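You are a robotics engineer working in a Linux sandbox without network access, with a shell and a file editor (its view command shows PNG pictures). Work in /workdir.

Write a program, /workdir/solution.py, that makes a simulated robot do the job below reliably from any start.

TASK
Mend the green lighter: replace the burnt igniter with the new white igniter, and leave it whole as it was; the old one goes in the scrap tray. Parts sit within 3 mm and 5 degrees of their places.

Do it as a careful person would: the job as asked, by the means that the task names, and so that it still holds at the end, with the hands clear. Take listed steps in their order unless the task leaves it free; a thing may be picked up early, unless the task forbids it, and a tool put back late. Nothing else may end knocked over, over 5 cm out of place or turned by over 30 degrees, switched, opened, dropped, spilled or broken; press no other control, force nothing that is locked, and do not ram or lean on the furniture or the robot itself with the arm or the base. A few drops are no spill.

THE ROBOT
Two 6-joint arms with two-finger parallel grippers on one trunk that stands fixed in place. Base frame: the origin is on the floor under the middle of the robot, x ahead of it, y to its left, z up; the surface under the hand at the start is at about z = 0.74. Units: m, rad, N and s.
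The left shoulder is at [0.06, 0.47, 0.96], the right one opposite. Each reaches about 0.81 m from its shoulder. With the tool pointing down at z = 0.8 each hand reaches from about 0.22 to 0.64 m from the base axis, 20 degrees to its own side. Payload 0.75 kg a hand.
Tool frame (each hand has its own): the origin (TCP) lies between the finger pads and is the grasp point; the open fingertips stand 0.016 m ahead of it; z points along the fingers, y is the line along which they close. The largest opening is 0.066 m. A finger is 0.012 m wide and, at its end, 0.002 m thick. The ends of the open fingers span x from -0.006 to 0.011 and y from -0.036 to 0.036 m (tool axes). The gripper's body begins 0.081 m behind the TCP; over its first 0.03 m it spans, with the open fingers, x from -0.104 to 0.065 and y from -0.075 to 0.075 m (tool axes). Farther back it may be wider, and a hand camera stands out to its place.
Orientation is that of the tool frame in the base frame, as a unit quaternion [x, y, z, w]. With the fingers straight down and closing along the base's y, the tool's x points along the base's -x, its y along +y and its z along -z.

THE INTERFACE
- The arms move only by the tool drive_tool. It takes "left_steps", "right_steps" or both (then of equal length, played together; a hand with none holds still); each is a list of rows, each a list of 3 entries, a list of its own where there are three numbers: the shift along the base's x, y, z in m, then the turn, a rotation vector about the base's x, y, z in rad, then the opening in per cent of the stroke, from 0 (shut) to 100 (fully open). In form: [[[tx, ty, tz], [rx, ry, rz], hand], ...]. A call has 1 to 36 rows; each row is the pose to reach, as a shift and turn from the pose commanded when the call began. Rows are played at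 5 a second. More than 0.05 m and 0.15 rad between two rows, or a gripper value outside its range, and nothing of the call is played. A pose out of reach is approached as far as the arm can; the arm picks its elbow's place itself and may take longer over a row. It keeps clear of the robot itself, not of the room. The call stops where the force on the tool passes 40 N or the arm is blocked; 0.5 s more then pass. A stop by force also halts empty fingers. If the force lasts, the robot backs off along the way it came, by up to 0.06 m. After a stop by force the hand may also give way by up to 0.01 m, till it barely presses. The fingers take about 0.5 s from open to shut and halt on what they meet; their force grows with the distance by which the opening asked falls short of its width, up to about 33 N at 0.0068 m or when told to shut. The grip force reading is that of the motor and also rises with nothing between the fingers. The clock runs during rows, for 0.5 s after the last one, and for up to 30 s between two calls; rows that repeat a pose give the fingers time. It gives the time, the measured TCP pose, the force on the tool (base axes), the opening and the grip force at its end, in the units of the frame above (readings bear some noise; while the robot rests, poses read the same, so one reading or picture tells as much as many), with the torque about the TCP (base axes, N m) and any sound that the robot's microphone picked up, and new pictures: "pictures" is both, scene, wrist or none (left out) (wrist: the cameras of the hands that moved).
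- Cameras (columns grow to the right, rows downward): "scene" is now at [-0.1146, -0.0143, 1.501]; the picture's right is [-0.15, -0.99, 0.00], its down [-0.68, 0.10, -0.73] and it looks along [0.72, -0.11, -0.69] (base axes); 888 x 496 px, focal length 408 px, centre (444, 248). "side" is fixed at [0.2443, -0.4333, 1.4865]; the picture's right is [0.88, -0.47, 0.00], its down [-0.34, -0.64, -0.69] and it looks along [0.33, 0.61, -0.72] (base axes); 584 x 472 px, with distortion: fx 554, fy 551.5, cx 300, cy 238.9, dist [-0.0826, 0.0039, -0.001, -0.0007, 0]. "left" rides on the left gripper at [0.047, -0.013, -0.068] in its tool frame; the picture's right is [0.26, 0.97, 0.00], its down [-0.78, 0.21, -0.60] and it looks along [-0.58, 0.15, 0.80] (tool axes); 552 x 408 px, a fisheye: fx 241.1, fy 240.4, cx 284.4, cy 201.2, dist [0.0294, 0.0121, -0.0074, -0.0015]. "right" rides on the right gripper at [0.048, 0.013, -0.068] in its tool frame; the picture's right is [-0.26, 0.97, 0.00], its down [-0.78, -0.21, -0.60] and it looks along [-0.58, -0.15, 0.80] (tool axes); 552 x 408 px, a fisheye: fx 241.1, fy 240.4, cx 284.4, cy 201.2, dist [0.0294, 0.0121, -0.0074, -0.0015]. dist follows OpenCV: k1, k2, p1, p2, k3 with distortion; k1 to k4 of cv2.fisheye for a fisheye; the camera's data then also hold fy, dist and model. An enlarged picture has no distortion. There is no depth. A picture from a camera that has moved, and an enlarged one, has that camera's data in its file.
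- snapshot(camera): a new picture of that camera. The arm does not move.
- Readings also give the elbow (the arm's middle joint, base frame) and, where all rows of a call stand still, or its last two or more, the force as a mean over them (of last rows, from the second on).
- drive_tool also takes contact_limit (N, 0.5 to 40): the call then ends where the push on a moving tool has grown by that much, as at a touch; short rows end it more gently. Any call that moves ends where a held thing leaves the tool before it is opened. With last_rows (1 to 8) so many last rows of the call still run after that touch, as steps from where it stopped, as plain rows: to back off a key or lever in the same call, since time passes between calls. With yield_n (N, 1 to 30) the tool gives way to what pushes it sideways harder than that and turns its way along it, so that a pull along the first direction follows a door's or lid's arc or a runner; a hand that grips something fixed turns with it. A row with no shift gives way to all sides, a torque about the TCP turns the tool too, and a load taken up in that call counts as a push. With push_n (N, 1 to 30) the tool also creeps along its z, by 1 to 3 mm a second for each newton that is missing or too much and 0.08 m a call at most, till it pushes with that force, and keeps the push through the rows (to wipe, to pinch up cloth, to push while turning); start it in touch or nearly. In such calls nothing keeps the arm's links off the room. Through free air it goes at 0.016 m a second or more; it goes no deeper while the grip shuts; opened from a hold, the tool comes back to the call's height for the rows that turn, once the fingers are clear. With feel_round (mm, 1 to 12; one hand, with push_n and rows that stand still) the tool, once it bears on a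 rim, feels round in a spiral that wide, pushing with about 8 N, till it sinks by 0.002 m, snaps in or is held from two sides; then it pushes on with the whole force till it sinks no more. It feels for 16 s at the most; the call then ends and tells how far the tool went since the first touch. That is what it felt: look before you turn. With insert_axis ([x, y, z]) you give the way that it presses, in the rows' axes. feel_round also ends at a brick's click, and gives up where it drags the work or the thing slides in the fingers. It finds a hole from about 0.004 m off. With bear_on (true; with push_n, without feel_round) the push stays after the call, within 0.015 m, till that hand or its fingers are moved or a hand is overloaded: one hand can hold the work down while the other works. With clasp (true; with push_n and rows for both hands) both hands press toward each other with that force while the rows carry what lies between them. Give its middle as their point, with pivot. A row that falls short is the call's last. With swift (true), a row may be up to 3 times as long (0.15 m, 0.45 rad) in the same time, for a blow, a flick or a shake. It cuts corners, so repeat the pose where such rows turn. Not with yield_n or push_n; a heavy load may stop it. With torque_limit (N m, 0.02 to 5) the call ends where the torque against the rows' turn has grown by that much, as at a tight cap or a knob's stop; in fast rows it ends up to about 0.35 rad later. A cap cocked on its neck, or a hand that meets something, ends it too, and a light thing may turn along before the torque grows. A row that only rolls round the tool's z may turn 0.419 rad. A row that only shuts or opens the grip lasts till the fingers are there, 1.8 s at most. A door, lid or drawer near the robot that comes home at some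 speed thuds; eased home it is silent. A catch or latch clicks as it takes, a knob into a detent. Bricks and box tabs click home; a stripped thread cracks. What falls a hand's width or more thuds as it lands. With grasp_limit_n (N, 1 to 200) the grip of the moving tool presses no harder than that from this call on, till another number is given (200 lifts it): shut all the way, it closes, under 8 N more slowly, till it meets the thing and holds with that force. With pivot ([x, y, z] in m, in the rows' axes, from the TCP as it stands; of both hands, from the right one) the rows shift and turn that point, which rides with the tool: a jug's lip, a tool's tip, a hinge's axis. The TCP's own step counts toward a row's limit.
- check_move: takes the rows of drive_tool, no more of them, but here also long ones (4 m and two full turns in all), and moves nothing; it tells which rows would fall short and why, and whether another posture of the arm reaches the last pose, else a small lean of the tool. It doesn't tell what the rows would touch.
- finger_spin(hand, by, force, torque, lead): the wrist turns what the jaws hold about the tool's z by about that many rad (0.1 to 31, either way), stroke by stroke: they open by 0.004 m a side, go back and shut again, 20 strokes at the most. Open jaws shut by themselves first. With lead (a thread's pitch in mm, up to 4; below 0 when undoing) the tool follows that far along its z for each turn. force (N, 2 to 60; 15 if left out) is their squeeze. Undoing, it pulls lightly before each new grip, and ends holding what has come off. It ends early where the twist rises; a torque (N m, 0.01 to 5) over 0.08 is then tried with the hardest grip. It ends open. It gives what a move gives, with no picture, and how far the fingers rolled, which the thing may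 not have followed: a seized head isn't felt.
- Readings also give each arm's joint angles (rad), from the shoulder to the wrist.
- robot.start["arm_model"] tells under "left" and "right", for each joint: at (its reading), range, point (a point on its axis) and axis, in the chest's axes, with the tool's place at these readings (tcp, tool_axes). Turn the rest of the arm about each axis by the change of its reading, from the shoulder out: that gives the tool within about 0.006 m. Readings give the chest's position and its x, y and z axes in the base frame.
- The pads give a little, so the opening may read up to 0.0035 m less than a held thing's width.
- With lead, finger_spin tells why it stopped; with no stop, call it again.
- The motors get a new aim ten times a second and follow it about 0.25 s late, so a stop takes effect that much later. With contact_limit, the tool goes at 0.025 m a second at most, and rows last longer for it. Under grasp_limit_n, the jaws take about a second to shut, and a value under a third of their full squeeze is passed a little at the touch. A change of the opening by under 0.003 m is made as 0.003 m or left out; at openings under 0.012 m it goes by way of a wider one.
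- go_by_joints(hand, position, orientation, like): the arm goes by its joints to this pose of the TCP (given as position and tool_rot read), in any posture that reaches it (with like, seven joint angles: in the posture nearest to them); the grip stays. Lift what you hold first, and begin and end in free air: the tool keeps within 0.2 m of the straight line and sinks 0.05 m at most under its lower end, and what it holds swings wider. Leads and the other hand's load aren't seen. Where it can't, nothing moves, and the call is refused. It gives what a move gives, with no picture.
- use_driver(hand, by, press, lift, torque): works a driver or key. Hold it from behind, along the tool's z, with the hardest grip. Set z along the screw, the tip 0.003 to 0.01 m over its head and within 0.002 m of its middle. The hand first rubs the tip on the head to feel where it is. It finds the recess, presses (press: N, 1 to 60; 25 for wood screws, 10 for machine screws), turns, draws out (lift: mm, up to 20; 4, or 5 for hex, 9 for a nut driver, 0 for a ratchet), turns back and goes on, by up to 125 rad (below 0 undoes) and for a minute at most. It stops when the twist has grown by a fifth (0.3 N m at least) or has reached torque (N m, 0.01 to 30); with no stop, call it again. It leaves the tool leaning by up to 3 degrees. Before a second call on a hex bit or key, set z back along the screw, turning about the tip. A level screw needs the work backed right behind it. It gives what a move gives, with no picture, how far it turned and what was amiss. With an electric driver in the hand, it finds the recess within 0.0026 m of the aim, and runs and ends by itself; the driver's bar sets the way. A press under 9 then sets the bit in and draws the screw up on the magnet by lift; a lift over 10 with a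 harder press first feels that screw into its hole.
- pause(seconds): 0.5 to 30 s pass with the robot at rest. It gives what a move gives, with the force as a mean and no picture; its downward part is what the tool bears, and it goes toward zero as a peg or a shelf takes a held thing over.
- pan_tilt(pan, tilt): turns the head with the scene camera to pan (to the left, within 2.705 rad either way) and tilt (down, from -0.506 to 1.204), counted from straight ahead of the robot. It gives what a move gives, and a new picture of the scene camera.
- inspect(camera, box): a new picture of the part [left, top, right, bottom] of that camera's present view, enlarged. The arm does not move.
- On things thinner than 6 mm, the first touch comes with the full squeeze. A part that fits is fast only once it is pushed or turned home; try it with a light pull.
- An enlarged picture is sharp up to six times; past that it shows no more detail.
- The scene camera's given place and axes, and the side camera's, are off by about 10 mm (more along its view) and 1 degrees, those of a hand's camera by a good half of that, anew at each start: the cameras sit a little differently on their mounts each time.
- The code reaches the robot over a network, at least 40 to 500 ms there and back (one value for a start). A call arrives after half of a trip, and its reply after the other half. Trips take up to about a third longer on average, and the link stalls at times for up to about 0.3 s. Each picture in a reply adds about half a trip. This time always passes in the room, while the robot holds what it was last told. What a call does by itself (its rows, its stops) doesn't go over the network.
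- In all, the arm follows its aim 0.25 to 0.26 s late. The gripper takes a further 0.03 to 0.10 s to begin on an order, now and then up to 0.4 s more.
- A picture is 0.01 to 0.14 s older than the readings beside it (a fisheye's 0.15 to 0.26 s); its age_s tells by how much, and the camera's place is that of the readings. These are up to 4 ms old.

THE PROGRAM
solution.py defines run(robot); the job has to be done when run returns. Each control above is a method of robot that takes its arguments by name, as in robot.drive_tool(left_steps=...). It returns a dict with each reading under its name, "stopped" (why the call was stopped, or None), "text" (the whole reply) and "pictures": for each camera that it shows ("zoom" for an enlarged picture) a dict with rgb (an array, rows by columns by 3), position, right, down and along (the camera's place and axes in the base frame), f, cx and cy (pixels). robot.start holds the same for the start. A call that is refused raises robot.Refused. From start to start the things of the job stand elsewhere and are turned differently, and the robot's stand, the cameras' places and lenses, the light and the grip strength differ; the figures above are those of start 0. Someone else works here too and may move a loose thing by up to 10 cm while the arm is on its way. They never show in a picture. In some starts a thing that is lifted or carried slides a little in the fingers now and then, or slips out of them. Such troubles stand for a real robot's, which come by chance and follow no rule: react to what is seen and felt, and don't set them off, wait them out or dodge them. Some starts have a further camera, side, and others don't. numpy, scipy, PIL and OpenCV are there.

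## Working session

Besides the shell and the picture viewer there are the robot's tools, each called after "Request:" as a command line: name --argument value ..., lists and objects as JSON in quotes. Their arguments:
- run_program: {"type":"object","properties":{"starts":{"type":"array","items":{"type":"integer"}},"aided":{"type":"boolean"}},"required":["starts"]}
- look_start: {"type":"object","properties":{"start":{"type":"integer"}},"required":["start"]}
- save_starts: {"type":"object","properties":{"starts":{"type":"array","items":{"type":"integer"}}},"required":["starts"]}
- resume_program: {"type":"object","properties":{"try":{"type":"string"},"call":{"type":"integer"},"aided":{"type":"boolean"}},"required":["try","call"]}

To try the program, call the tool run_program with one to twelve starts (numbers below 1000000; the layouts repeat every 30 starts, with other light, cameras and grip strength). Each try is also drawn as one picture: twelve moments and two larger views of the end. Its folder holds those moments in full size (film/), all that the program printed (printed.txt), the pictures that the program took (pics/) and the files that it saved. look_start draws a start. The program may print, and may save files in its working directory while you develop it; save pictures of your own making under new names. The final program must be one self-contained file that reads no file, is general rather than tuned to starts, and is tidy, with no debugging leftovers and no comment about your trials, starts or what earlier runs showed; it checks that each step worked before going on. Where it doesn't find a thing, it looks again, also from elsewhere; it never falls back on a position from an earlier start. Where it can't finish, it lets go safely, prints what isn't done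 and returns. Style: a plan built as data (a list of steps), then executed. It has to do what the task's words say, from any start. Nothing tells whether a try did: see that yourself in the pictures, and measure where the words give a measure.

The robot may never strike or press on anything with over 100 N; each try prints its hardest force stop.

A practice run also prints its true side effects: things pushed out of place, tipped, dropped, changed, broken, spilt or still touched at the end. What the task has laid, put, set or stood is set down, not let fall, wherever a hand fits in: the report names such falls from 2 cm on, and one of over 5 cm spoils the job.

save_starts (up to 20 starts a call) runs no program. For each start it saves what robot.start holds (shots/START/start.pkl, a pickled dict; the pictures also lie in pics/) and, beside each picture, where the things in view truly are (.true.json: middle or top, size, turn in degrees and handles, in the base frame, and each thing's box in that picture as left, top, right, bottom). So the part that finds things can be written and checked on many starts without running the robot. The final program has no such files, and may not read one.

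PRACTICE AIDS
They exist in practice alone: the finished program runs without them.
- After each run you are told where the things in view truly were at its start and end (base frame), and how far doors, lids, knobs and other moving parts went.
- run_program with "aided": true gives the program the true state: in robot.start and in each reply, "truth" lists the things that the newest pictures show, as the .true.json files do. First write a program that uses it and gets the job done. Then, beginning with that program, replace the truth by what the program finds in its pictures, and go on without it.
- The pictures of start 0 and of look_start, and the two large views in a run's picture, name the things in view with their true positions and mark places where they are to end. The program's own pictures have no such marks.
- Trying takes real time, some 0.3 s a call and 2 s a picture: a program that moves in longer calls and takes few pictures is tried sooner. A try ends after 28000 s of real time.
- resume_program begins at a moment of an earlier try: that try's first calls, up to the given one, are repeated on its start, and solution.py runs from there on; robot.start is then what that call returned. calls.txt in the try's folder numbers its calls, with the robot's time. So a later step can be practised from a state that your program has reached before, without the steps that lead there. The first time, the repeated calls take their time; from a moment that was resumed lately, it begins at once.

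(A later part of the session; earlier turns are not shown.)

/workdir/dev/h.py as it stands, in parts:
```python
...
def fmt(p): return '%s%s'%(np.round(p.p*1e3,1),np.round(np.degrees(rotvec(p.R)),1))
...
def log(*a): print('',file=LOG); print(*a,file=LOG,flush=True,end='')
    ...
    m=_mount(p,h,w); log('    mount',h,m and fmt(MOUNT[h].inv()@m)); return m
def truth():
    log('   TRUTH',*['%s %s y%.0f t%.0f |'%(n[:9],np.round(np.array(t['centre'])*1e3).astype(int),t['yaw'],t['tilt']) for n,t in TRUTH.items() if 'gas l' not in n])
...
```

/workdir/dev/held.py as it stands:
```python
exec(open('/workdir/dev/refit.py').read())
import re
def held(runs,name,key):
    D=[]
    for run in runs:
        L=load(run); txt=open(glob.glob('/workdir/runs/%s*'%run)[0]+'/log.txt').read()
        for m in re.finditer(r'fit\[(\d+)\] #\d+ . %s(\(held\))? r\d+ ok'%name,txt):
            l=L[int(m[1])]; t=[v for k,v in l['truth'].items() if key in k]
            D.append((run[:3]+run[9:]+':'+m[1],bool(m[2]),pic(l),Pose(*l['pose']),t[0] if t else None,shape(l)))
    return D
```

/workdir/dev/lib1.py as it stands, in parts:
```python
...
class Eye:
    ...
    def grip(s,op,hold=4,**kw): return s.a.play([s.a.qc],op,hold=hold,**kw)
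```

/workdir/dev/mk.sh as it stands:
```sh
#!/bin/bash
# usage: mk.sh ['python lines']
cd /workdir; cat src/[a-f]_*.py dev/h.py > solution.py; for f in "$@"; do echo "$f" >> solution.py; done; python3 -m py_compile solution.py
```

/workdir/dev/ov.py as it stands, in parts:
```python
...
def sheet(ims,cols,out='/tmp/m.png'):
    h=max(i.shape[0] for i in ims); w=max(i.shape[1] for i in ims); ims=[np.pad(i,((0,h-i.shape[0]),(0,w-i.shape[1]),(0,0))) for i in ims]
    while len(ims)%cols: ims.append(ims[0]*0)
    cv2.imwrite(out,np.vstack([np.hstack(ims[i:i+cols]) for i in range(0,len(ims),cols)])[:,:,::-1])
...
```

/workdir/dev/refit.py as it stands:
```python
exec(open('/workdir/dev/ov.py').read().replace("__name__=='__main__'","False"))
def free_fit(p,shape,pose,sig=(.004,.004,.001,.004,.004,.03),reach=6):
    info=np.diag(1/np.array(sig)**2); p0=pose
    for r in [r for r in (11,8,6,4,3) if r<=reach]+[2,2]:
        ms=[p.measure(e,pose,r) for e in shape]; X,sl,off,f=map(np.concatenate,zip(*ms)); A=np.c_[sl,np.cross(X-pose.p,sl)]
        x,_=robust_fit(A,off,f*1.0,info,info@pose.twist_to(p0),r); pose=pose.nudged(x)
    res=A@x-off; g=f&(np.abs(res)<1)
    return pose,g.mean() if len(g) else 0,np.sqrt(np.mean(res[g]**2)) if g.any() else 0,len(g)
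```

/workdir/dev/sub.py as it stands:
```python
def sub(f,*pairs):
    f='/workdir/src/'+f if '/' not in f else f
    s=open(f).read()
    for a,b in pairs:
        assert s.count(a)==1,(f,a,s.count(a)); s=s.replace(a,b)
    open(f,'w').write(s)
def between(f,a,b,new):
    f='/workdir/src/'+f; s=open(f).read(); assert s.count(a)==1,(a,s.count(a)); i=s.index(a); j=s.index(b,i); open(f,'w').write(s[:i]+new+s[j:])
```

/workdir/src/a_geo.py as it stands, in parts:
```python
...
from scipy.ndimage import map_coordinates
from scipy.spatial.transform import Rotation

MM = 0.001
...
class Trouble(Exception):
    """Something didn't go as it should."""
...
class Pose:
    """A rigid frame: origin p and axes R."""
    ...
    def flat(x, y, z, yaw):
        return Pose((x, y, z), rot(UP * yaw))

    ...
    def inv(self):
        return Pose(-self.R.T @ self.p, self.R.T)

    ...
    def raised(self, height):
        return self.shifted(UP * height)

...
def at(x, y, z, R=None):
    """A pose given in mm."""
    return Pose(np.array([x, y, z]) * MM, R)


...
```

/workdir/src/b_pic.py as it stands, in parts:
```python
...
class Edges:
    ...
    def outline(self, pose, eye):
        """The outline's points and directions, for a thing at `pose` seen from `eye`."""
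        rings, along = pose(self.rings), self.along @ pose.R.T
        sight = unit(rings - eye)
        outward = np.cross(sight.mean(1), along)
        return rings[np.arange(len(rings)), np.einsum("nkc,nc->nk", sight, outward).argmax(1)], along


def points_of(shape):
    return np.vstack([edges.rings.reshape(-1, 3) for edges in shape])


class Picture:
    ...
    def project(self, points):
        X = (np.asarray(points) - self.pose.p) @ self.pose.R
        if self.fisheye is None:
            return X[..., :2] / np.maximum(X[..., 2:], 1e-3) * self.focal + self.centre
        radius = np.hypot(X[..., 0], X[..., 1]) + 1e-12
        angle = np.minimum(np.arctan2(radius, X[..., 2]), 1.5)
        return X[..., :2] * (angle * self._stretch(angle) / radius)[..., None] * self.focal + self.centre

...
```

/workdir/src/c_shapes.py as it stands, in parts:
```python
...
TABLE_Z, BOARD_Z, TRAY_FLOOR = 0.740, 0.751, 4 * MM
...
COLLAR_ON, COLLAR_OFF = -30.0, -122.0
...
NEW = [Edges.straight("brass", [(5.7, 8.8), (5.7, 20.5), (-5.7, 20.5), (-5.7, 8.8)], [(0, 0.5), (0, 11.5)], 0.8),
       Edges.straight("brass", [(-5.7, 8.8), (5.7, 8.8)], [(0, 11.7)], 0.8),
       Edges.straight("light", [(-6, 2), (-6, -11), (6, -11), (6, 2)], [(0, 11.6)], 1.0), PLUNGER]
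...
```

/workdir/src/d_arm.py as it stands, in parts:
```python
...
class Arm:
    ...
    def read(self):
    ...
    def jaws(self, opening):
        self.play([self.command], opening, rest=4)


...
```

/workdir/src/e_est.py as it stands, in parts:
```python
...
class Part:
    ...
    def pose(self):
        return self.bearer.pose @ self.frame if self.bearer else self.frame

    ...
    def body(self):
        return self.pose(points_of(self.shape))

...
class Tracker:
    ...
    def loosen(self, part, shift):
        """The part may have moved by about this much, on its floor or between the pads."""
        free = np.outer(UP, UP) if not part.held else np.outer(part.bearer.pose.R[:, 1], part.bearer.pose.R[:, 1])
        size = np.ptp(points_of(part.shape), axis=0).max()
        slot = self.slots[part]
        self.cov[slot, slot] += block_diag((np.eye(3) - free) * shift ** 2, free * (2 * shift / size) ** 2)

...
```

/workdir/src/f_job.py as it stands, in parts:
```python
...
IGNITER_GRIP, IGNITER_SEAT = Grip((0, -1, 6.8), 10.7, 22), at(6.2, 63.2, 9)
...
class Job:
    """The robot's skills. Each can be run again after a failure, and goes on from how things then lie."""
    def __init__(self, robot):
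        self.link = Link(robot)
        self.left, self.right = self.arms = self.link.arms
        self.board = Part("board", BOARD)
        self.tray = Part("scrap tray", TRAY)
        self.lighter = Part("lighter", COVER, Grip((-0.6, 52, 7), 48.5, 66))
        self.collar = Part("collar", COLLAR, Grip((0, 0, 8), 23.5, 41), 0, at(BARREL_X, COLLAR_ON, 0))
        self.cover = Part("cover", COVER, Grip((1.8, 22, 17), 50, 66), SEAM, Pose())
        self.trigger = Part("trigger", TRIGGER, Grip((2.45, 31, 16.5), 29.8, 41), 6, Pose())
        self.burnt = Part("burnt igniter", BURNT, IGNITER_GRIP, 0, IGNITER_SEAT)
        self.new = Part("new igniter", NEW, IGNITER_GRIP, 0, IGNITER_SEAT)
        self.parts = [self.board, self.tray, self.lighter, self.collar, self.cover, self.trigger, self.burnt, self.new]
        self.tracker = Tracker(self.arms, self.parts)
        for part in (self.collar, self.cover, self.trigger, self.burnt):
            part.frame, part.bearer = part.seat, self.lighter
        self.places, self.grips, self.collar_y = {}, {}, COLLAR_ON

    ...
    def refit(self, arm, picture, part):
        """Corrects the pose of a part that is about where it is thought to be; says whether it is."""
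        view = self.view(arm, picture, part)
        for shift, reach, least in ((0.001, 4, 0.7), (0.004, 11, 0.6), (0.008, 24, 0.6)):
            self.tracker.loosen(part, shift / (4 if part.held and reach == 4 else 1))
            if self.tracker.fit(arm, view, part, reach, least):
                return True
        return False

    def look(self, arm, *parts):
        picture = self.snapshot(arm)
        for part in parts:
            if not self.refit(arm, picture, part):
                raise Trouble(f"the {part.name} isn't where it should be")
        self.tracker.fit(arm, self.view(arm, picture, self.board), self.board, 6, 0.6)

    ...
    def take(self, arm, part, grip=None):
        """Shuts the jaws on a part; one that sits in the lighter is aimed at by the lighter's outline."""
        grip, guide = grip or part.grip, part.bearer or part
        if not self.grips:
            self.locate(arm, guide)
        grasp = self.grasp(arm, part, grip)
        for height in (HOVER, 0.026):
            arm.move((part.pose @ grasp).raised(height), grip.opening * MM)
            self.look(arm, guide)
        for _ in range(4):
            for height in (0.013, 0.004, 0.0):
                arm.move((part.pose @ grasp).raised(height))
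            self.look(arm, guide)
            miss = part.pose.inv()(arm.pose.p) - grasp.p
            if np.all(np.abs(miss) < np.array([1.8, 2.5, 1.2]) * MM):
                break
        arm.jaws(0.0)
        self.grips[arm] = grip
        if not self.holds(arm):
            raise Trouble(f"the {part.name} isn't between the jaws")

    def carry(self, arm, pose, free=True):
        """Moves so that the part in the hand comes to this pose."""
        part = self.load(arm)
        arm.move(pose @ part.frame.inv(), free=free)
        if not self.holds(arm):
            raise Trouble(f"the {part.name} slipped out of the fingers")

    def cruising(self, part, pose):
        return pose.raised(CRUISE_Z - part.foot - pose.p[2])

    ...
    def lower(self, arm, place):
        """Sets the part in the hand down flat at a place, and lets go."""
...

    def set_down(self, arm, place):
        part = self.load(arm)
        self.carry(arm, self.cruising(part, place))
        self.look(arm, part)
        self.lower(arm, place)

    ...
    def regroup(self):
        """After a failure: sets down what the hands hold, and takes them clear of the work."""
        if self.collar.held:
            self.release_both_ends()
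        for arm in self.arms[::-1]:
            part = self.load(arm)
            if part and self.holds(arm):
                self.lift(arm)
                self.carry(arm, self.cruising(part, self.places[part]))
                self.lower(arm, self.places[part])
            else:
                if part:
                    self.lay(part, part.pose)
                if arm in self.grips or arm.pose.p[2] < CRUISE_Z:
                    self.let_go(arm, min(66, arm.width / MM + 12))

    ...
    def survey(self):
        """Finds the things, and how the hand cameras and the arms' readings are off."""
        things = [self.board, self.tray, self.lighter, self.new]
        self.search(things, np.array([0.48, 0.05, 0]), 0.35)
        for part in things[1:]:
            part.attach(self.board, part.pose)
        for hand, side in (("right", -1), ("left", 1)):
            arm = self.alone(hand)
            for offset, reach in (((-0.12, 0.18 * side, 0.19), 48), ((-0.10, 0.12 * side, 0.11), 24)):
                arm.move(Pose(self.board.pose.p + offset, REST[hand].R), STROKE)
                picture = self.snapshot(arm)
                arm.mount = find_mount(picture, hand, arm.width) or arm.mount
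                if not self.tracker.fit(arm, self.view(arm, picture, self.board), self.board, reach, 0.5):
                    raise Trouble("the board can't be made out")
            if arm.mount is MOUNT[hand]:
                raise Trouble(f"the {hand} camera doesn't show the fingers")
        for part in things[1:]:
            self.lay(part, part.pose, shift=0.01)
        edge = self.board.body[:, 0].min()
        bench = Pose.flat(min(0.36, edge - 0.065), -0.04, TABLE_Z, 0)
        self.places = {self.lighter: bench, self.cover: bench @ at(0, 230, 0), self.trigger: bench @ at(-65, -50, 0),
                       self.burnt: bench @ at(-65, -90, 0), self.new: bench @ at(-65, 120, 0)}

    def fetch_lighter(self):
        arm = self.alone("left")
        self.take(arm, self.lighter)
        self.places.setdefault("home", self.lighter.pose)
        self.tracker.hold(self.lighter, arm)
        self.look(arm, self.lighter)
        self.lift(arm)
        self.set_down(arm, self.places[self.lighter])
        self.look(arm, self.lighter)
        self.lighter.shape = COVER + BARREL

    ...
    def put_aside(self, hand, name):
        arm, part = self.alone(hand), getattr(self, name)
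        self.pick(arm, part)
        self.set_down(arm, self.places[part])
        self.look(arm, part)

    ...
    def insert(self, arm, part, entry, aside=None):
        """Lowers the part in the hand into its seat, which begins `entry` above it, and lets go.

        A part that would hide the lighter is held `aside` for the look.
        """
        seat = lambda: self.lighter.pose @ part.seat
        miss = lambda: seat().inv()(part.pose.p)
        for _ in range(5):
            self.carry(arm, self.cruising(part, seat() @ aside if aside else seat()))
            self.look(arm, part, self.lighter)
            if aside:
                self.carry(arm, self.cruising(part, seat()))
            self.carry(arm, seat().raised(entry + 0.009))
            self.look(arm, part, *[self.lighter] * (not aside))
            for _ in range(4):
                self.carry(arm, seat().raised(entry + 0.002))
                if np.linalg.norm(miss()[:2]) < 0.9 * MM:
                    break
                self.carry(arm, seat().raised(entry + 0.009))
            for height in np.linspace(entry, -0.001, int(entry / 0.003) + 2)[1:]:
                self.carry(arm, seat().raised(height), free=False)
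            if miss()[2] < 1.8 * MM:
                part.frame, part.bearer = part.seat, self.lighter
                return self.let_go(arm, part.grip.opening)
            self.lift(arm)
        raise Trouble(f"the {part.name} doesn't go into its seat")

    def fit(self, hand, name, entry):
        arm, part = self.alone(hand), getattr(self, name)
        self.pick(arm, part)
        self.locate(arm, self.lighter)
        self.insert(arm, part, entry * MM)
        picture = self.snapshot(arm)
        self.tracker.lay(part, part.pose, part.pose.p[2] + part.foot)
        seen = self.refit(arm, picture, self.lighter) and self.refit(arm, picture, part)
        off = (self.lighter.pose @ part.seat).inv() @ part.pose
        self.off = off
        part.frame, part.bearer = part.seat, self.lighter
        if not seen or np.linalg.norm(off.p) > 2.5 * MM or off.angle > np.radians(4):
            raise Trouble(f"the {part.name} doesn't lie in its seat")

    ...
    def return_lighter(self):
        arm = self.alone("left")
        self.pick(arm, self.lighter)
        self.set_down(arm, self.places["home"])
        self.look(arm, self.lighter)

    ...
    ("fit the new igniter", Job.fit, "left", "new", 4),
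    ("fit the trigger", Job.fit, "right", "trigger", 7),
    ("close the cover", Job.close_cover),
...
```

```bash
cd /workdir && cat > /tmp/a.py <<'E'
exec(open('dev/held.py').read())
ims=[]
D=held(['041_start0','041_start1'],'new igniter','white')
for i,h,p,P,t,S in [D[k] for k in (1,3,4,5,6,7,9,11,12,14,16,17)]:
    uv=p.project(P(points_of(NEW))); c=(uv.min(0)+uv.max(0))/2; r=np.ptp(uv,axis=0).max()*0.6; s=250/r
    M=np.array([[s,0,150-s*c[0]],[0,s,250-s*c[1]]]); im=cv2.warpAffine(p.rgb,M,(300,500),flags=cv2.INTER_CUBIC).clip(0,255).astype(np.uint8)
    for e in NEW:
        X,_=e.outline(P,p.pose.p)
        for u in p.project(X): cv2.circle(im,tuple(np.round((M@np.r_[u,1])*8).astype(int).tolist()),8,(255,0,0),-1,cv2.LINE_AA,3)
    cv2.putText(im,'%s eye %s'%(i,np.round(P.inv()(p.pose.p)*1e3)),(4,14),0,0.5,(0,255,255),1); ims.append(im)
sheet(ims,6)
E
python3 /tmp/a.py
```

```text
(no output)
```

View /tmp/m.png

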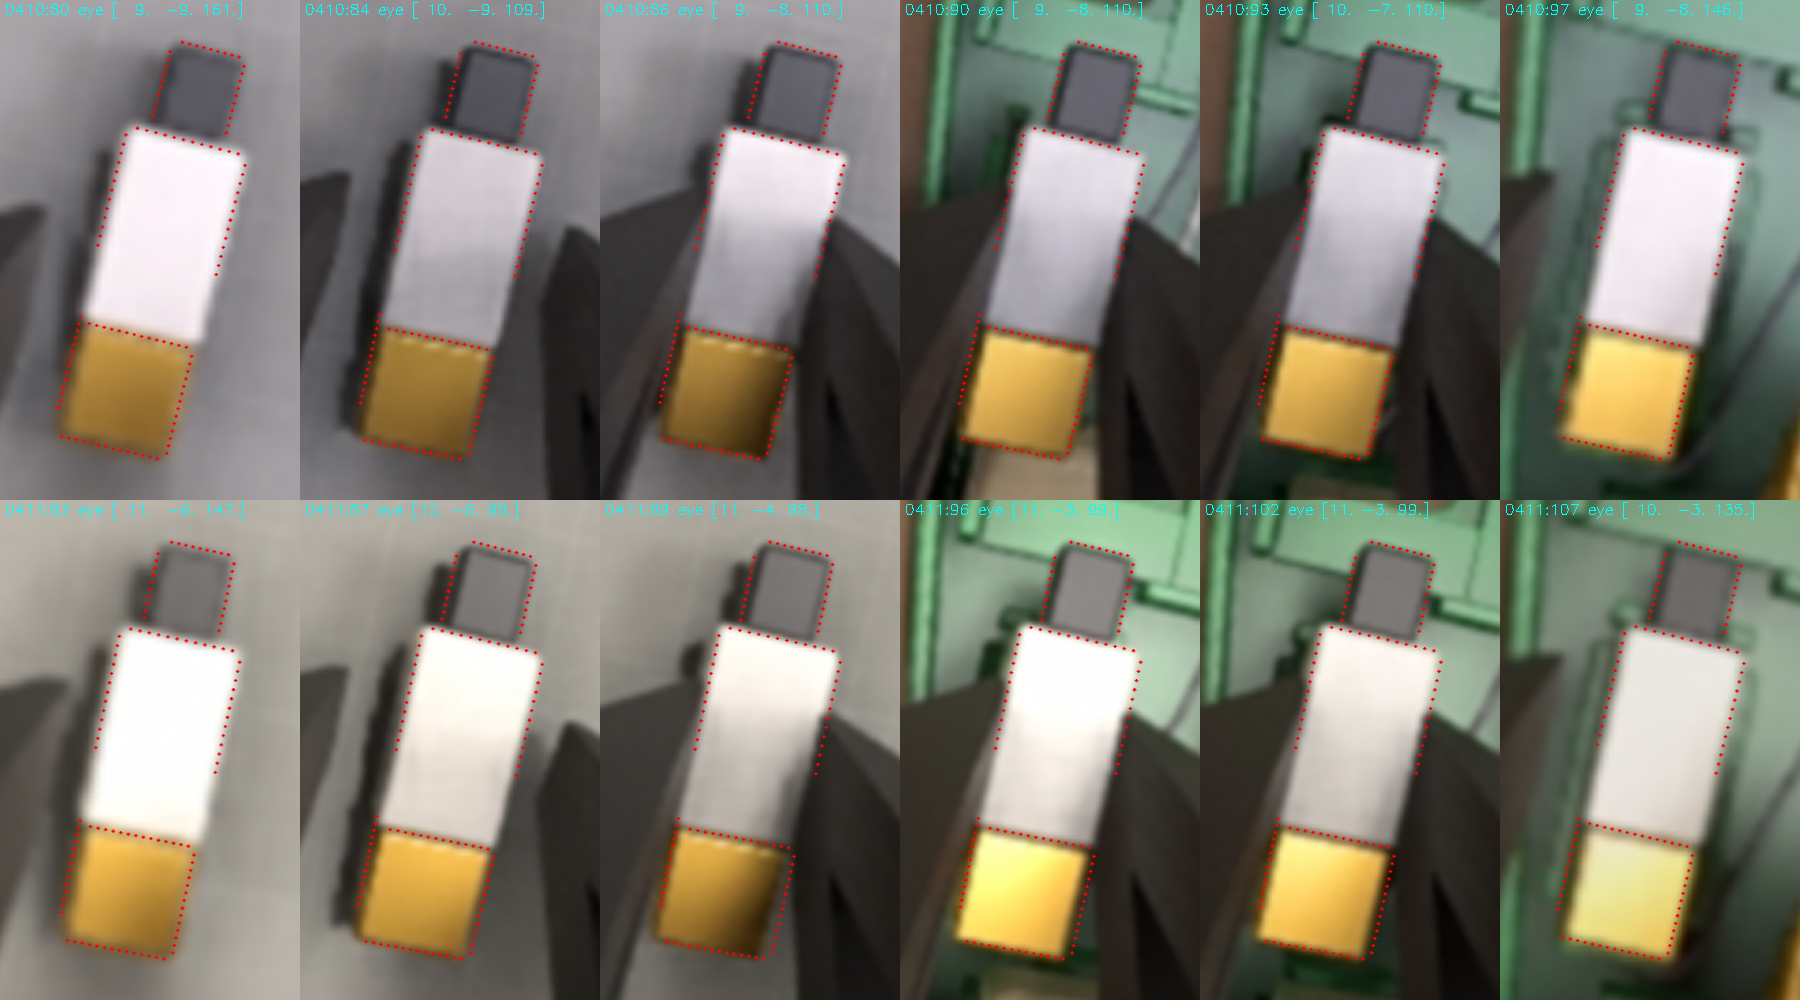

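```bash
cd /workdir && cat > /tmp/a.py <<'E'
exec(open('dev/sub.py').read())
sub('a_geo.py',("from scipy.spatial.transform","from scipy.spatial import cKDTree\nfrom scipy.spatial.transform"))
sub('f_job.py',
('''        for shift, reach, least in ((0.001, 4, 0.7), (0.004, 11, 0.6), (0.008, 24, 0.6)):
            self.tracker.loosen(part, shift / (4 if part.held and reach == 4 else 1))
''','''        slim = part.held and part.grip is IGNITER_GRIP    # Its outline tells little of its depth and tilt.
        for shift, reach, least in ((0.0003 if slim else 0.0015, 4, 0.7), (0.004, 11, 0.6), (0.008, 24, 0.6)):
            self.tracker.loosen(part, shift)
'''),
('''                break
        arm.jaws(0.0)
''','''                break
        if np.linalg.norm(miss) > 5 * MM:
            raise Trouble(f"the {arm.hand} hand doesn't get to the {part.name}")
        arm.jaws(0.0)
'''),
('''    def set_down(self, arm, place):''','''    def free_place(self, part):
        """A place for the part near the bench, clear of all else and well away from the robot's own body."""
        if part is self.lighter:
            return self.bench
        others = [other for other in self.parts if other is not part and not other.held]
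        taken = cKDTree(np.vstack([other.body[:, :2] for other in others]))
        outline, side = points_of(part.shape) - part.middle, 1 if part.bearer is self.left else -1
        spots = [(x, side * y, 0) for x in np.arange(0.37, 0.52, 0.005) for y in np.arange(0.05, 0.35, 0.01)]
        room = lambda spot: min(taken.query((outline + spot)[:, :2])[0].min(), 0.024)
        return Pose(max(spots, key=lambda spot: room(spot) - 0.01 * spot[0] - 0.003 * abs(spot[1])) - part.middle)

    def set_down(self, arm, place):'''),
('''                self.carry(arm, self.cruising(part, self.places[part]))
                self.lower(arm, self.places[part])
''','''                place = self.free_place(part)
                self.carry(arm, self.cruising(part, place))
                self.lower(arm, place)
'''),
('''        bench = Pose.flat(min(0.36, edge - 0.065), -0.04, TABLE_Z, 0)
        self.places = {self.lighter: bench, self.cover: bench @ at(0, 230, 0), self.trigger: bench @ at(-65, -50, 0),
                       self.burnt: bench @ at(-65, -90, 0), self.new: bench @ at(-65, 120, 0)}
''','''        self.bench = Pose.flat(min(0.36, edge - 0.065), -0.04, TABLE_Z, 0)
'''),
('self.places, self.grips, self.collar_y = {}, {}, COLLAR_ON','self.bench, self.home, self.grips, self.collar_y = None, None, {}, COLLAR_ON'),
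('self.places.setdefault("home", self.lighter.pose)','self.home = self.home or self.lighter.pose'),
('self.set_down(arm, self.places[self.lighter])','self.set_down(arm, self.bench)'),
('self.set_down(arm, self.places[part])','self.set_down(arm, self.free_place(part))'),
('self.set_down(arm, self.places["home"])','self.set_down(arm, self.home)'),
('"trigger", 7)','"trigger", 4)'),
)
between('f_job.py','''        seat = lambda: self.lighter.pose @ part.seat''','''    def fit(self, hand''','''        seat = lambda: self.lighter.pose @ part.seat
        miss = lambda: seat().inv()(part.pose(part.middle)) - part.middle
        sights = [part] if aside else [part, self.lighter]
        for _ in range(5):
            self.carry(arm, self.cruising(part, seat() @ aside if aside else seat()))
            self.look(arm, part, self.lighter)
            if aside:
                self.carry(arm, self.cruising(part, seat()))
            self.carry(arm, seat().raised(entry + 0.011))
            self.look(arm, *sights)
            for _ in range(5):
                self.carry(arm, seat().raised(entry + 0.002))
                if np.linalg.norm(miss()[:2]) < 0.8 * MM:
                    break
                self.carry(arm, seat().raised(entry + 0.007))
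            self.carry(arm, seat().raised(-0.0015), free=False)
            self.look(arm, *sights)
            self.miss = miss(), seat().inv() @ part.pose
            if np.all(np.abs(miss()) < np.array([1.3, 1.3, 1.8]) * MM):
                part.frame, part.bearer = part.seat, self.lighter
                return self.let_go(arm, part.grip.opening)
            self.lift(arm)
        raise Trouble(f"the {part.name} doesn't go into its seat")

''')
sub('/workdir/dev/h.py',("def truth():","""_lift=Job.lift; _let=Job.let_go
def note(s):
    if hasattr(s,'miss'): log('   SEAT',s.miss[0]*1e3,fmt(s.miss[1])); del s.miss; truth()
def lift(s,a): note(s); _lift(s,a)
def let_go(s,a,o): note(s); _let(s,a,o)
Job.lift=lift; Job.let_go=let_go
def truth():"""))
E
python3 /tmp/a.py; bash dev/mk.sh 'ATTEMPTS=3'
```

```text
(no output)
```

Request:
run_program --starts '[0,1]' --aided true

```text
start 0: the program ran to its end; ended at 592 s after 546 calls; force stops 0; side effects: gl shell was pushed out of place; picture: runs/043_start0/film.png
truly, at the start (base frame, m): white igniter middle [0.485, 0.285, 0.757], turned -90.0 degrees; red trigger middle [0.574, 0.172, 0.764], turned -90.0 degrees; green case cover middle [0.572, 0.202, 0.771], turned -90.0 degrees; nose collar middle [0.565, 0.116, 0.764], turned 88.0 degrees; scrap tray top [0.485, -0.135, 0.755], turned -90.0 degrees; scrap tray middle [0.485, -0.135, 0.762], turned -90.0 degrees; green lighter middle [0.572, 0.146, 0.76], turned -90.0 degrees; gas lighter board middle [0.555, 0.12, 0.745], turned -90.0 degrees
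truly, at the end (base frame, m): white igniter middle [0.384, 0.006, 0.755], turned -94.0 degrees; red trigger middle [0.377, -0.032, 0.753], turned -93.0 degrees; green case cover middle [0.377, -0.001, 0.76], turned -94.0 degrees; nose collar middle [0.362, -0.159, 0.752], turned -4.0 degrees; burnt igniter middle [0.49, -0.129, 0.761], turned -89.0 degrees; scrap tray top [0.485, -0.135, 0.755], turned -90.0 degrees; scrap tray middle [0.485, -0.135, 0.762], turned -90.0 degrees; green lighter middle [0.373, -0.057, 0.749], turned -94.0 degrees; gas lighter board middle [0.555, 0.12, 0.745], turned -90.0 degrees
TROUBLE 6 call 163 the burnt igniter isn't between the jaws
TROUBLE 7 call 275 the new igniter doesn't go into its seat
TROUBLE 7 call 365 the new igniter doesn't go into its seat
TROUBLE 10 call 503 the collar isn't where it should be
TROUBLE 10 call 522 the collar isn't where it should be
TROUBLE 10 call 541 the collar isn't where it should be
NOT DONE 10
0@0 1@12 2@40 3@81 4@114 5@126 6@152 7@191 8@414 9@443 10@488 cpu 38

start 1: the program ran to its end; ended at 590 s after 418 calls; force stops 0; side effects: gl shell was pushed out of place; picture: runs/043_start1/film.png
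truly, at the start (base frame, m): white igniter middle [0.485, 0.284, 0.757], turned -90.0 degrees; green case cover middle [0.572, 0.202, 0.771], turned -90.0 degrees; nose collar middle [0.565, 0.116, 0.764], turned 88.0 degrees; scrap tray top [0.485, -0.135, 0.755], turned -90.0 degrees; scrap tray middle [0.485, -0.135, 0.762], turned -90.0 degrees; green lighter middle [0.572, 0.146, 0.76], turned -90.0 degrees; gas lighter board middle [0.555, 0.12, 0.745], turned -90.0 degrees
truly, at the end (base frame, m): white igniter middle [0.381, 0.009, 0.755], turned -96.0 degrees; red trigger middle [0.374, -0.029, 0.753], turned -95.0 degrees; green case cover middle [0.374, 0.002, 0.76], turned -96.0 degrees; nose collar middle [0.354, -0.164, 0.752], turned -1.0 degrees; burnt igniter middle [0.49, -0.13, 0.761], turned -90.0 degrees; scrap tray top [0.485, -0.135, 0.755], turned -90.0 degrees; scrap tray middle [0.485, -0.135, 0.762], turned -90.0 degrees; green lighter middle [0.369, -0.054, 0.749], turned -95.0 degrees; gas lighter board middle [0.555, 0.12, 0.745], turned -90.0 degrees
TROUBLE 7 call 250 the new igniter doesn't go into its seat
TROUBLE 10 call 375 the collar isn't where it should be
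TROUBLE 10 call 394 the collar isn't where it should be
TROUBLE 10 call 413 the collar isn't where it should be
NOT DONE 10
0@0 1@12 2@37 3@84 4@116 5@128 6@154 7@178 8@293 9@322 10@360 cpu 37
```

```bash
cd /workdir && cat > dev/seat.sh <<'E'
#!/bin/bash
# prints the last free landing before each seat check, and the check
for r in "$@"; do echo "-- $r"; awk '/^===/{print} /miss/{a=b;b=c;c=$0} /SEAT/{match(b,/miss.*/); x=substr(b,RSTART); match(c,/F\[[^]]*\]/); f=substr(c,RSTART,RLENGTH); match(c,/miss.*/); y=substr(c,RSTART); print "  ",x,"|",f,y,"|",$0} /off|TROUBLE/&&!/===/{print}' runs/$r/log.txt | sed -n '/=== 7/,/=== 10/p' | cut -c1-220; done
E
bash dev/seat.sh 043_start0 043_start1
```

```text
-- 043_start0
=== 7 fit the new igniter (call 191)
   miss [0.5 -0.1 -1.5 0.1 -0.1 0.1]  | F[-7 6 5] miss [0.2 -0.5 1.2 -0.0 0.1 0.0] touch |    SEAT [0.1 0.5 2.1] [0.1 1.2 2.1][6.1 -0.1 -0.0]
   miss [-0.2 0.2 -0.4 0.1 -0.0 -0.1]  | F[-4 4 6] miss [1.6 -1.9 5.0 -0.4 -0.4 0.2] touch |    SEAT [0.1 -0.1 3.2] [0.2 -0.2 3.2][-0.9 -0.5 0.2]
   miss [-0.4 -0.2 0.1 -0.1 -0.1 -0.2]  | F[-6 8 8] miss [-0.1 -0.4 3.6 -0.0 -0.0 -0.0] touch |    SEAT [-0.1 0.8 2.2] [-0.1 0.8 2.2][-0.0 -0.1 -0.4]
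   miss [0.2 -0.1 -0.4 -0.1 0.1 -0.2]  | F[1 1 9] miss [1.7 -1.2 4.8 -0.4 -0.3 0.2] touch |    SEAT [0.3 -0.2 3.3] [0.4 -0.3 3.3][-0.4 -0.4 0.3]
   miss [-0.4 0.0 0.1 -0.1 -0.0 -0.1]  | F[-6 6 8] miss [0.3 -1.3 4.9 -0.5 -0.3 -0.1] touch |    SEAT [-0.3 -0.4 3.4] [-0.2 -0.4 3.4][-0.4 -0.4 -0.1]
!!! TROUBLE the new igniter doesn't go into its seat
=== 7 fit the new igniter (call 282)
   miss [0.4 0.6 -0.2 -0.0 -0.1 0.1]  | F[-4 7 6] miss [0.0 -0.2 2.0 -0.3 0.0 0.2] touch |    SEAT [0.1 0.6 2.3] [0.2 1.2 2.3][6.0 -0.1 -0.1]
   miss [-0.3 0.6 -1.8 0.3 -0.0 -0.2]  | F[-7 7 8] miss [1.2 -1.2 4.6 -0.3 -0.3 0.1] touch |    SEAT [0.1 1.5 3.1] [0.1 1.5 3.1][-0.5 -0.4 0.1]
   miss [0.7 0.2 0.2 -0.1 -0.1 0.1]  | F[-8 9 10] miss [2.1 -2.0 7.2 -0.5 -0.2 0.4] touch |    SEAT [1.5 -0.2 5.7] [1.5 -0.3 5.7][-0.5 -0.3 -0.0]
   miss [0.2 -0.7 0.3 -0.1 -0.1 -0.0]  | F[-4 5 7] miss [1.3 -2.0 5.0 -0.5 -0.3 0.2] touch |    SEAT [0.4 -0.3 3.5] [0.4 -0.4 3.5][-0.4 -0.4 0.4]
   miss [-0.1 0.5 -0.3 -0.0 0.1 -0.2]  | F[1 1 8] miss [0.5 -0.5 3.6 -0.4 -0.1 0.1] touch |    SEAT [-0.1 1.1 2.2] [-0.1 1.1 2.2][-0.3 -0.1 0.2]
!!! TROUBLE the new igniter doesn't go into its seat
=== 7 fit the new igniter (call 372)
   miss [-0.1 -0.0 -0.5 0.0 0.2 0.3]  | F[-1 2 7] miss [1.7 -0.1 1.9 -0.0 -0.2 0.5] touch |    SEAT [0.0 0.7 0.4] [0.1 0.7 0.4][-0.1 -0.3 0.6]
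   off [-0.0 0.8 0.0][-0.0 -0.0 -0.7]
=== 8 fit the trigger (call 414)
   miss [-0.2 0.3 -1.3 -0.1 -0.0 0.1]  | F[2 1 8] miss [0.5 0.8 2.0 0.2 -0.3 -0.3] touch |    SEAT [0.1 0.4 1.1] [0.1 0.2 1.3][-0.5 -0.3 -0.2]
   off [-0.2 0.3 0.1][0.0 0.0 -0.5]
=== 9 close the cover (call 443)
   miss [-0.4 -0.1 2.0 -0.1 -0.2 -0.2]  | F[-7 7 6] miss [-0.2 -0.2 3.3 -0.3 0.2 0.3] touch |    SEAT [-0.7 0.2 1.6] [-0.4 0.1 2.0][-0.4 -0.0 0.2]
=== 10 push the collar home (call 488)
-- 043_start1
=== 7 fit the new igniter (call 178)
   miss [0.1 -0.4 0.7 -0.2 -0.2 0.1]  | F[-8 6 9] miss [1.0 -1.6 5.3 -0.6 -0.2 -0.0] touch |    SEAT [-0.2 -0.4 3.9] [-0.1 -0.5 3.9][-1.1 -0.3 -0.1]
   miss [0.1 -0.3 0.2 0.1 -0.1 -0.4]  | F[2 -1 8] miss [1.2 -2.4 5.3 -0.6 -0.3 0.2] touch |    SEAT [0.3 -1.0 3.6] [0.3 -1.1 3.6][-0.7 -0.3 0.7]
   miss [-0.1 -0.2 -0.4 -0.1 -0.1 0.1]  | F[-7 6 8] miss [2.2 -1.4 4.3 -0.5 -0.3 0.5] touch |    SEAT [0.0 0.9 2.8] [0.1 0.8 2.8][-0.5 -0.3 0.6]
   miss [-0.5 -0.1 -0.4 -0.0 0.2 0.1]  | F[-7 9 7] miss [0.3 -1.8 5.0 -0.5 -0.1 0.1] touch |    SEAT [-0.2 -0.9 3.6] [-0.1 -1.0 3.6][-0.5 -0.2 0.1]
   miss [-0.5 0.3 -0.7 0.2 -0.0 0.1]  | F[-7 8 8] miss [0.9 -0.9 3.8 -0.3 0.1 0.1] touch |    SEAT [-0.2 1.1 2.4] [-0.2 1.1 2.4][-0.2 0.0 -0.2]
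!!! TROUBLE the new igniter doesn't go into its seat
=== 7 fit the new igniter (call 257)
   miss [0.3 0.2 -0.2 0.2 -0.1 0.3]  | F[-2 2 9] miss [-0.2 0.3 2.2 0.1 -0.1 0.0] touch |    SEAT [-0.3 -0.0 1.0] [-0.3 0.0 1.0][0.3 -0.1 -0.1]
   off [0.1 0.2 -0.0][-0.0 -0.0 -0.6]
=== 8 fit the trigger (call 293)
   miss [0.5 -0.5 0.5 0.1 -0.1 -0.1]  | F[-4 -7 6] miss [1.1 0.7 2.3 0.4 -0.2 -0.2] touch |    SEAT [0.3 0.9 0.9] [0.3 0.8 1.0][-0.4 -0.3 -0.2]
   off [0.2 0.6 0.2][0.0 0.0 -0.2]
=== 9 close the cover (call 322)
   miss [0.2 0.3 1.0 -0.2 0.1 0.2]  | F[-6 9 5] miss [0.1 -0.1 2.5 -0.1 -0.2 -0.0] touch |    SEAT [0.2 0.1 1.3] [0.3 0.1 1.4][-0.1 -0.3 -0.0]
=== 10 push the collar home (call 360)
```

```bash
cd /workdir && for r in 043_start0 043_start1; do sed -n '/=== 7/,/=== 8/p' runs/$r/log.txt | grep -A1 SEAT | sed -e 's/green cas.*green lig/green lig/; s/| red tr.*//' | grep -v '^--' | paste - - | cut -c1-200; done; sed -n '/=== 7/,/SEAT/p' runs/043_start0/log.txt | sed '/SEAT/q' | cut -c1-200
```

```text
   SEAT [0.1 0.5 2.1] [0.1 1.2 2.1][6.1 -0.1 -0.0]	   TRUTH white ign [377 22 755] y-92 t1 
   SEAT [0.1 -0.1 3.2] [0.2 -0.2 3.2][-0.9 -0.5 0.2]	   TRUTH white ign [380 18 758] y-92 t6 
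   SEAT [-0.1 0.8 2.2] [-0.1 0.8 2.2][-0.0 -0.1 -0.4]	   TRUTH white ign [380 18 757] y-93 t4 
   SEAT [0.3 -0.2 3.3] [0.4 -0.3 3.3][-0.4 -0.4 0.3]	   TRUTH white ign [382 15 758] y-92 t5 
   SEAT [-0.3 -0.4 3.4] [-0.2 -0.4 3.4][-0.4 -0.4 -0.1]	   TRUTH white ign [382 14 758] y-93 t5 
   SEAT [0.1 0.6 2.3] [0.2 1.2 2.3][6.0 -0.1 -0.1]	   TRUTH white ign [382 14 756] y-92 t2 
   SEAT [0.1 1.5 3.1] [0.1 1.5 3.1][-0.5 -0.4 0.1]	   TRUTH white ign [383 12 757] y-92 t6 
   SEAT [1.5 -0.2 5.7] [1.5 -0.3 5.7][-0.5 -0.3 -0.0]	   TRUTH white ign [384 9 760] y-91 t4 
   SEAT [0.4 -0.3 3.5] [0.4 -0.4 3.5][-0.4 -0.4 0.4]	   TRUTH white ign [384 7 758] y-91 t4 
   SEAT [-0.1 1.1 2.2] [-0.1 1.1 2.2][-0.3 -0.1 0.2]	   TRUTH white ign [385 8 756] y-91 t4 
   SEAT [0.0 0.7 0.4] [0.1 0.7 0.4][-0.1 -0.3 0.6]	   TRUTH white ign [386 7 756] y-91 t2 
   SEAT [-0.2 -0.4 3.9] [-0.1 -0.5 3.9][-1.1 -0.3 -0.1]	   TRUTH white ign [370 18 758] y-91 t8 | green lig [362 -45 749] y-91 t0 
   SEAT [0.3 -1.0 3.6] [0.3 -1.1 3.6][-0.7 -0.3 0.7]	   TRUTH white ign [372 16 758] y-90 t6 | green lig [363 -46 749] y-92 t0 
   SEAT [0.0 0.9 2.8] [0.1 0.8 2.8][-0.5 -0.3 0.6]	   TRUTH white ign [374 16 757] y-91 t5 | green lig [365 -48 749] y-92 t0 
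   SEAT [-0.2 -0.9 3.6] [-0.1 -1.0 3.6][-0.5 -0.2 0.1]	   TRUTH white ign [375 13 758] y-91 t5 | green lig [366 -49 749] y-92 t0 
   SEAT [-0.2 1.1 2.4] [-0.2 1.1 2.4][-0.2 0.0 -0.2]	   TRUTH white ign [376 13 757] y-91 t5 | green lig [368 -52 749] y-92 t0 
   SEAT [-0.3 -0.0 1.0] [-0.3 0.0 1.0][0.3 -0.1 -0.1]	   TRUTH white ign [377 12 756] y-92 t2 | green lig [368 -51 749] y-92 t0 
=== 7 fit the new igniter (call 191)
  #192 t236 R n12 tip[335.3 -296.5 911.8] F[8 4 -2] w21.8  e[-9 -1 9 28 -10 -40] miss [5.3 3.5 11.8 0.9 -1.2 0.2] 
  #193 t238 L n8 tip[481.4 317.0 833.5] F[-10 2 0] w65.7  e[-6 18 -23 22 10 -23] miss [-4.5 2.1 -13.6 0.4 1.2 -0.1] 
    fit[87] #194 L board r11 ok 1.00 n106 chi1 d[-0.4 -1.2 0.5 -0.1 -0.1 -0.2] tipd[0.1 0.9 0.0] 
    seek new igniter 0.85 [482.6 283.0 751.0][0.0 0.0 0.0]
    fit[88] #194 L new igniter r4 ok 0.84 n103 chi0 d[-0.5 -0.2 -0.1 0.0 -0.0 -0.0] tipd[0.1 0.0 0.1] [482.3 282.8 751.0][0.0 -0.0 -0.0]
  #195 t242 L n3 tip[481.0 283.1 808.0] F[2 0 3] w21.8  e[-3 19 -9 25 0 -18] miss [-1.2 1.3 0.2 -0.0 0.2 -0.3] 
    fit[89] #196 L new igniter r4 ok 0.95 n117 chi0 d[0.1 0.3 -0.2 0.0 -0.0 -1.1] tipd[0.1 -0.1 0.2] [482.4 283.0 751.0][0.0 -0.0 -1.1]
    fit[90] #196 L board r6 ok 1.00 n69 chi1 d[-0.0 0.3 -0.3 -0.0 0.1 0.0] tipd[-0.0 -0.3 0.2] 
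  #197 t243 L n2 tip[481.3 282.4 783.2] F[-9 3 4] w21.8  e[-6 20 -24 33 3 -39] miss [-1.1 0.6 -0.6 0.4 0.4 0.5] 
    fit[91] #198 L new igniter r4 ok 0.93 n115 chi0 d[-0.3 0.1 -0.0 0.0 -0.0 0.3] tipd[0.1 -0.0 0.0] [482.1 282.9 751.0][0.0 -0.0 -0.8]
    fit[92] #198 L board r6 ok 1.00 n46 chi1 d[-0.3 0.1 0.1 0.0 0.0 -0.0] tipd[0.2 -0.2 -0.1] 
  #199 t244 L n2 tip[483.0 281.6 770.4] F[2 0 4] w21.8  e[-12 19 -11 28 9 -30] miss [0.7 -0.0 -0.4 0.0 -0.3 0.0] 
  #200 t245 L n2 tip[482.7 281.8 761.5] F[2 -1 4] w21.8  e[-12 21 -14 26 14 -27] miss [0.5 0.1 -0.3 0.0 -0.4 0.0] 
  #201 t246 L n2 tip[482.2 282.2 757.4] F[-10 1 2] w21.8  e[-11 19 -23 30 11 -31] miss [-0.1 0.5 -0.4 0.1 0.1 -0.0] 
    fit[93] #202 L new igniter r4 ok 0.93 n114 chi0 d[0.0 0.1 -0.1 0.0 -0.0 0.2] tipd[0.1 -0.0 0.1] [482.4 282.7 751.0][0.0 -0.0 -0.6]
    fit[94] #202 L board r6 ok 1.00 n43 chi0 d[0.2 0.1 0.1 -0.0 -0.0 -0.0] tipd[-0.2 -0.1 -0.0] 
  #203 t248 L n5 tip[483.0 281.8 757.8] F[-2 0 3] w10.7  e[-9 17 -20 24 9 -24]
    fit[95] #204 L new igniter(held) r4 ok 0.92 n79 chi2 d[0.9 -0.1 -0.2 0.6 -0.0 -0.9] tipd[0.0 0.0 0.0] [483.1 282.5 750.8][0.6 -0.0 -1.5]
    fit[96] #204 L board r6 ok 1.00 n38 chi0 d[0.1 0.1 0.0 0.0 -0.0 -0.0] tipd[-0.1 -0.1 -0.0] 
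  #205 t249 L n2 tip[485.2 281.2 764.1] F[4 -2 -6] w10.7  e[-8 -20 -20 21 16 -23] miss [2.2 -0.5 2.3 -0.2 -0.5 0.2] touch
  #206 t250 L n2 tip[484.1 281.9 772.0] F[1 0 -6] w10.7  e[-8 -20 -20 28 11 -28] miss [1.2 0.2 2.2 -0.0 -0.3 0.0] touch
  #207 t251 L n2 tip[485.5 281.3 794.5] F[-2 0 -7] w10.7  e[-5 -25 -14 29 5 -33] miss [2.6 -0.4 2.4 -0.1 -0.1 0.2] 
  #208 t254 L n12 tip[363.8 62.2 839.2] F[-8 8 1] w10.7  e[-4 10 -12 34 -7 -35] miss [-0.8 1.6 -3.4 0.7 0.7 -0.2] 
    fit[97] #209 L board r11 NO 0.48 n31 chi0 d[-0.0 -0.0 0.0 -0.0 0.0 -0.0] tipd[0.0 0.0 0.0] 
    seek lighter 0.93 [360.3 -46.1 740.0][0.0 0.0 -3.8]
    fit[98] #209 L lighter r4 ok 0.99 n131 chi2 d[0.3 3.7 1.2 -0.1 -0.0 -0.1] tipd[-0.1 -0.5 -1.1] [360.5 -42.8 740.0][0.0 0.0 -3.9]
  #210 t257 L n4 tip[370.8 20.2 791.2] F[-7 9 2] w10.7  e[-4 9 -10 46 -15 -49] miss [-0.1 1.0 -0.8 0.5 0.1 0.1] 
    fit[99] #211 L new igniter(held) r4 ok 0.88 n76 chi0 d[0.0 0.1 0.1 0.4 -0.2 0.0] tipd[0.0 0.0 0.0] [371.0 21.1 784.3][0.9 -0.1 -3.9]
    fit[100] #211 L lighter r4 ok 0.99 n108 chi0 d[0.6 0.1 -0.3 0.0 0.0 0.1] tipd[-0.0 -0.1 0.3] [361.0 -42.8 740.0][0.0 0.0 -3.8]
    fit[101] #211 L board r6 ok 0.96 n23 chi0 d[-0.1 0.1 -0.1 -0.0 0.0 0.0] tipd[0.0 0.0 0.0] 
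  #212 t258 L n2 tip[372.9 18.3 772.4] F[2 -2 4] w10.7  e[-9 9 6 44 -14 -46] miss [1.6 -0.8 1.4 -0.2 -0.2 0.0] 
    fit[102] #213 L new igniter(held) r4 ok 0.72 n62 chi0 d[0.0 0.0 -0.1 0.2 -0.2 0.0] tipd[0.0 0.0 0.0] [373.1 19.0 765.3][0.0 -0.4 -3.8]
    fit[103] #213 L lighter r4 ok 0.99 n110 chi0 d[0.3 0.0 -0.0 0.0 -0.0 0.0] tipd[-0.0 -0.0 0.0] [361.3 -42.8 740.0][0.0 0.0 -3.8]
    fit[104] #213 L board r6 ok 0.95 n21 chi0 d[0.2 0.1 0.0 -0.0 -0.0 0.0] tipd[-0.3 0.0 -0.0] 
  #214 t259 L n2 tip[372.2 18.4 762.6] F[2 -3 3] w10.7  e[-11 9 6 52 -10 -51] miss [0.9 -0.7 0.5 0.0 -0.4 -0.0] 
  #215 t260 L n2 tip[371.6 18.1 768.7] F[7 -9 -5] w10.7  e[-11 -32 2 45 -3 -44] miss [0.3 -1.0 1.6 -0.4 -0.1 0.3] 
  #216 t261 L n2 tip[371.8 19.1 760.6] F[-8 8 2] w10.7  e[-10 6 -8 46 -7 -51] miss [0.5 -0.1 -1.5 0.1 -0.1 0.1] 
  #217 t262 L n2 tip[371.5 18.7 755.8] F[-7 6 5] w10.7  e[-10 10 -5 50 -14 -53] miss [0.2 -0.5 1.2 -0.0 0.1 0.0] touch
    fit[105] #218 L new igniter(held) r4 NO 0.69 n59 chi0 d[0.0 -0.0 0.0 0.0 0.0 0.0] tipd[0.0 0.0 0.0] 
    fit[106] #218 L new igniter(held) r11 ok 0.92 n78 chi1 d[0.1 0.9 1.9 6.2 -0.5 -0.0] tipd[0.0 0.0 0.0] [371.7 20.3 750.7][6.2 -0.2 -3.8]
    fit[107] #218 L lighter r4 ok 0.99 n109 chi1 d[0.1 -0.7 -0.5 0.1 -0.0 0.0] tipd[0.0 -0.1 0.4] [361.2 -43.5 740.0][0.0 -0.0 -3.8]
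    fit[108] #218 L board r6 ok 0.86 n18 chi0 d[-0.2 -0.0 -0.0 0.0 0.0 -0.0] tipd[0.3 -0.0 0.0] 
   SEAT [0.1 0.5 2.1] [0.1 1.2 2.1][6.1 -0.1 -0.0]
```

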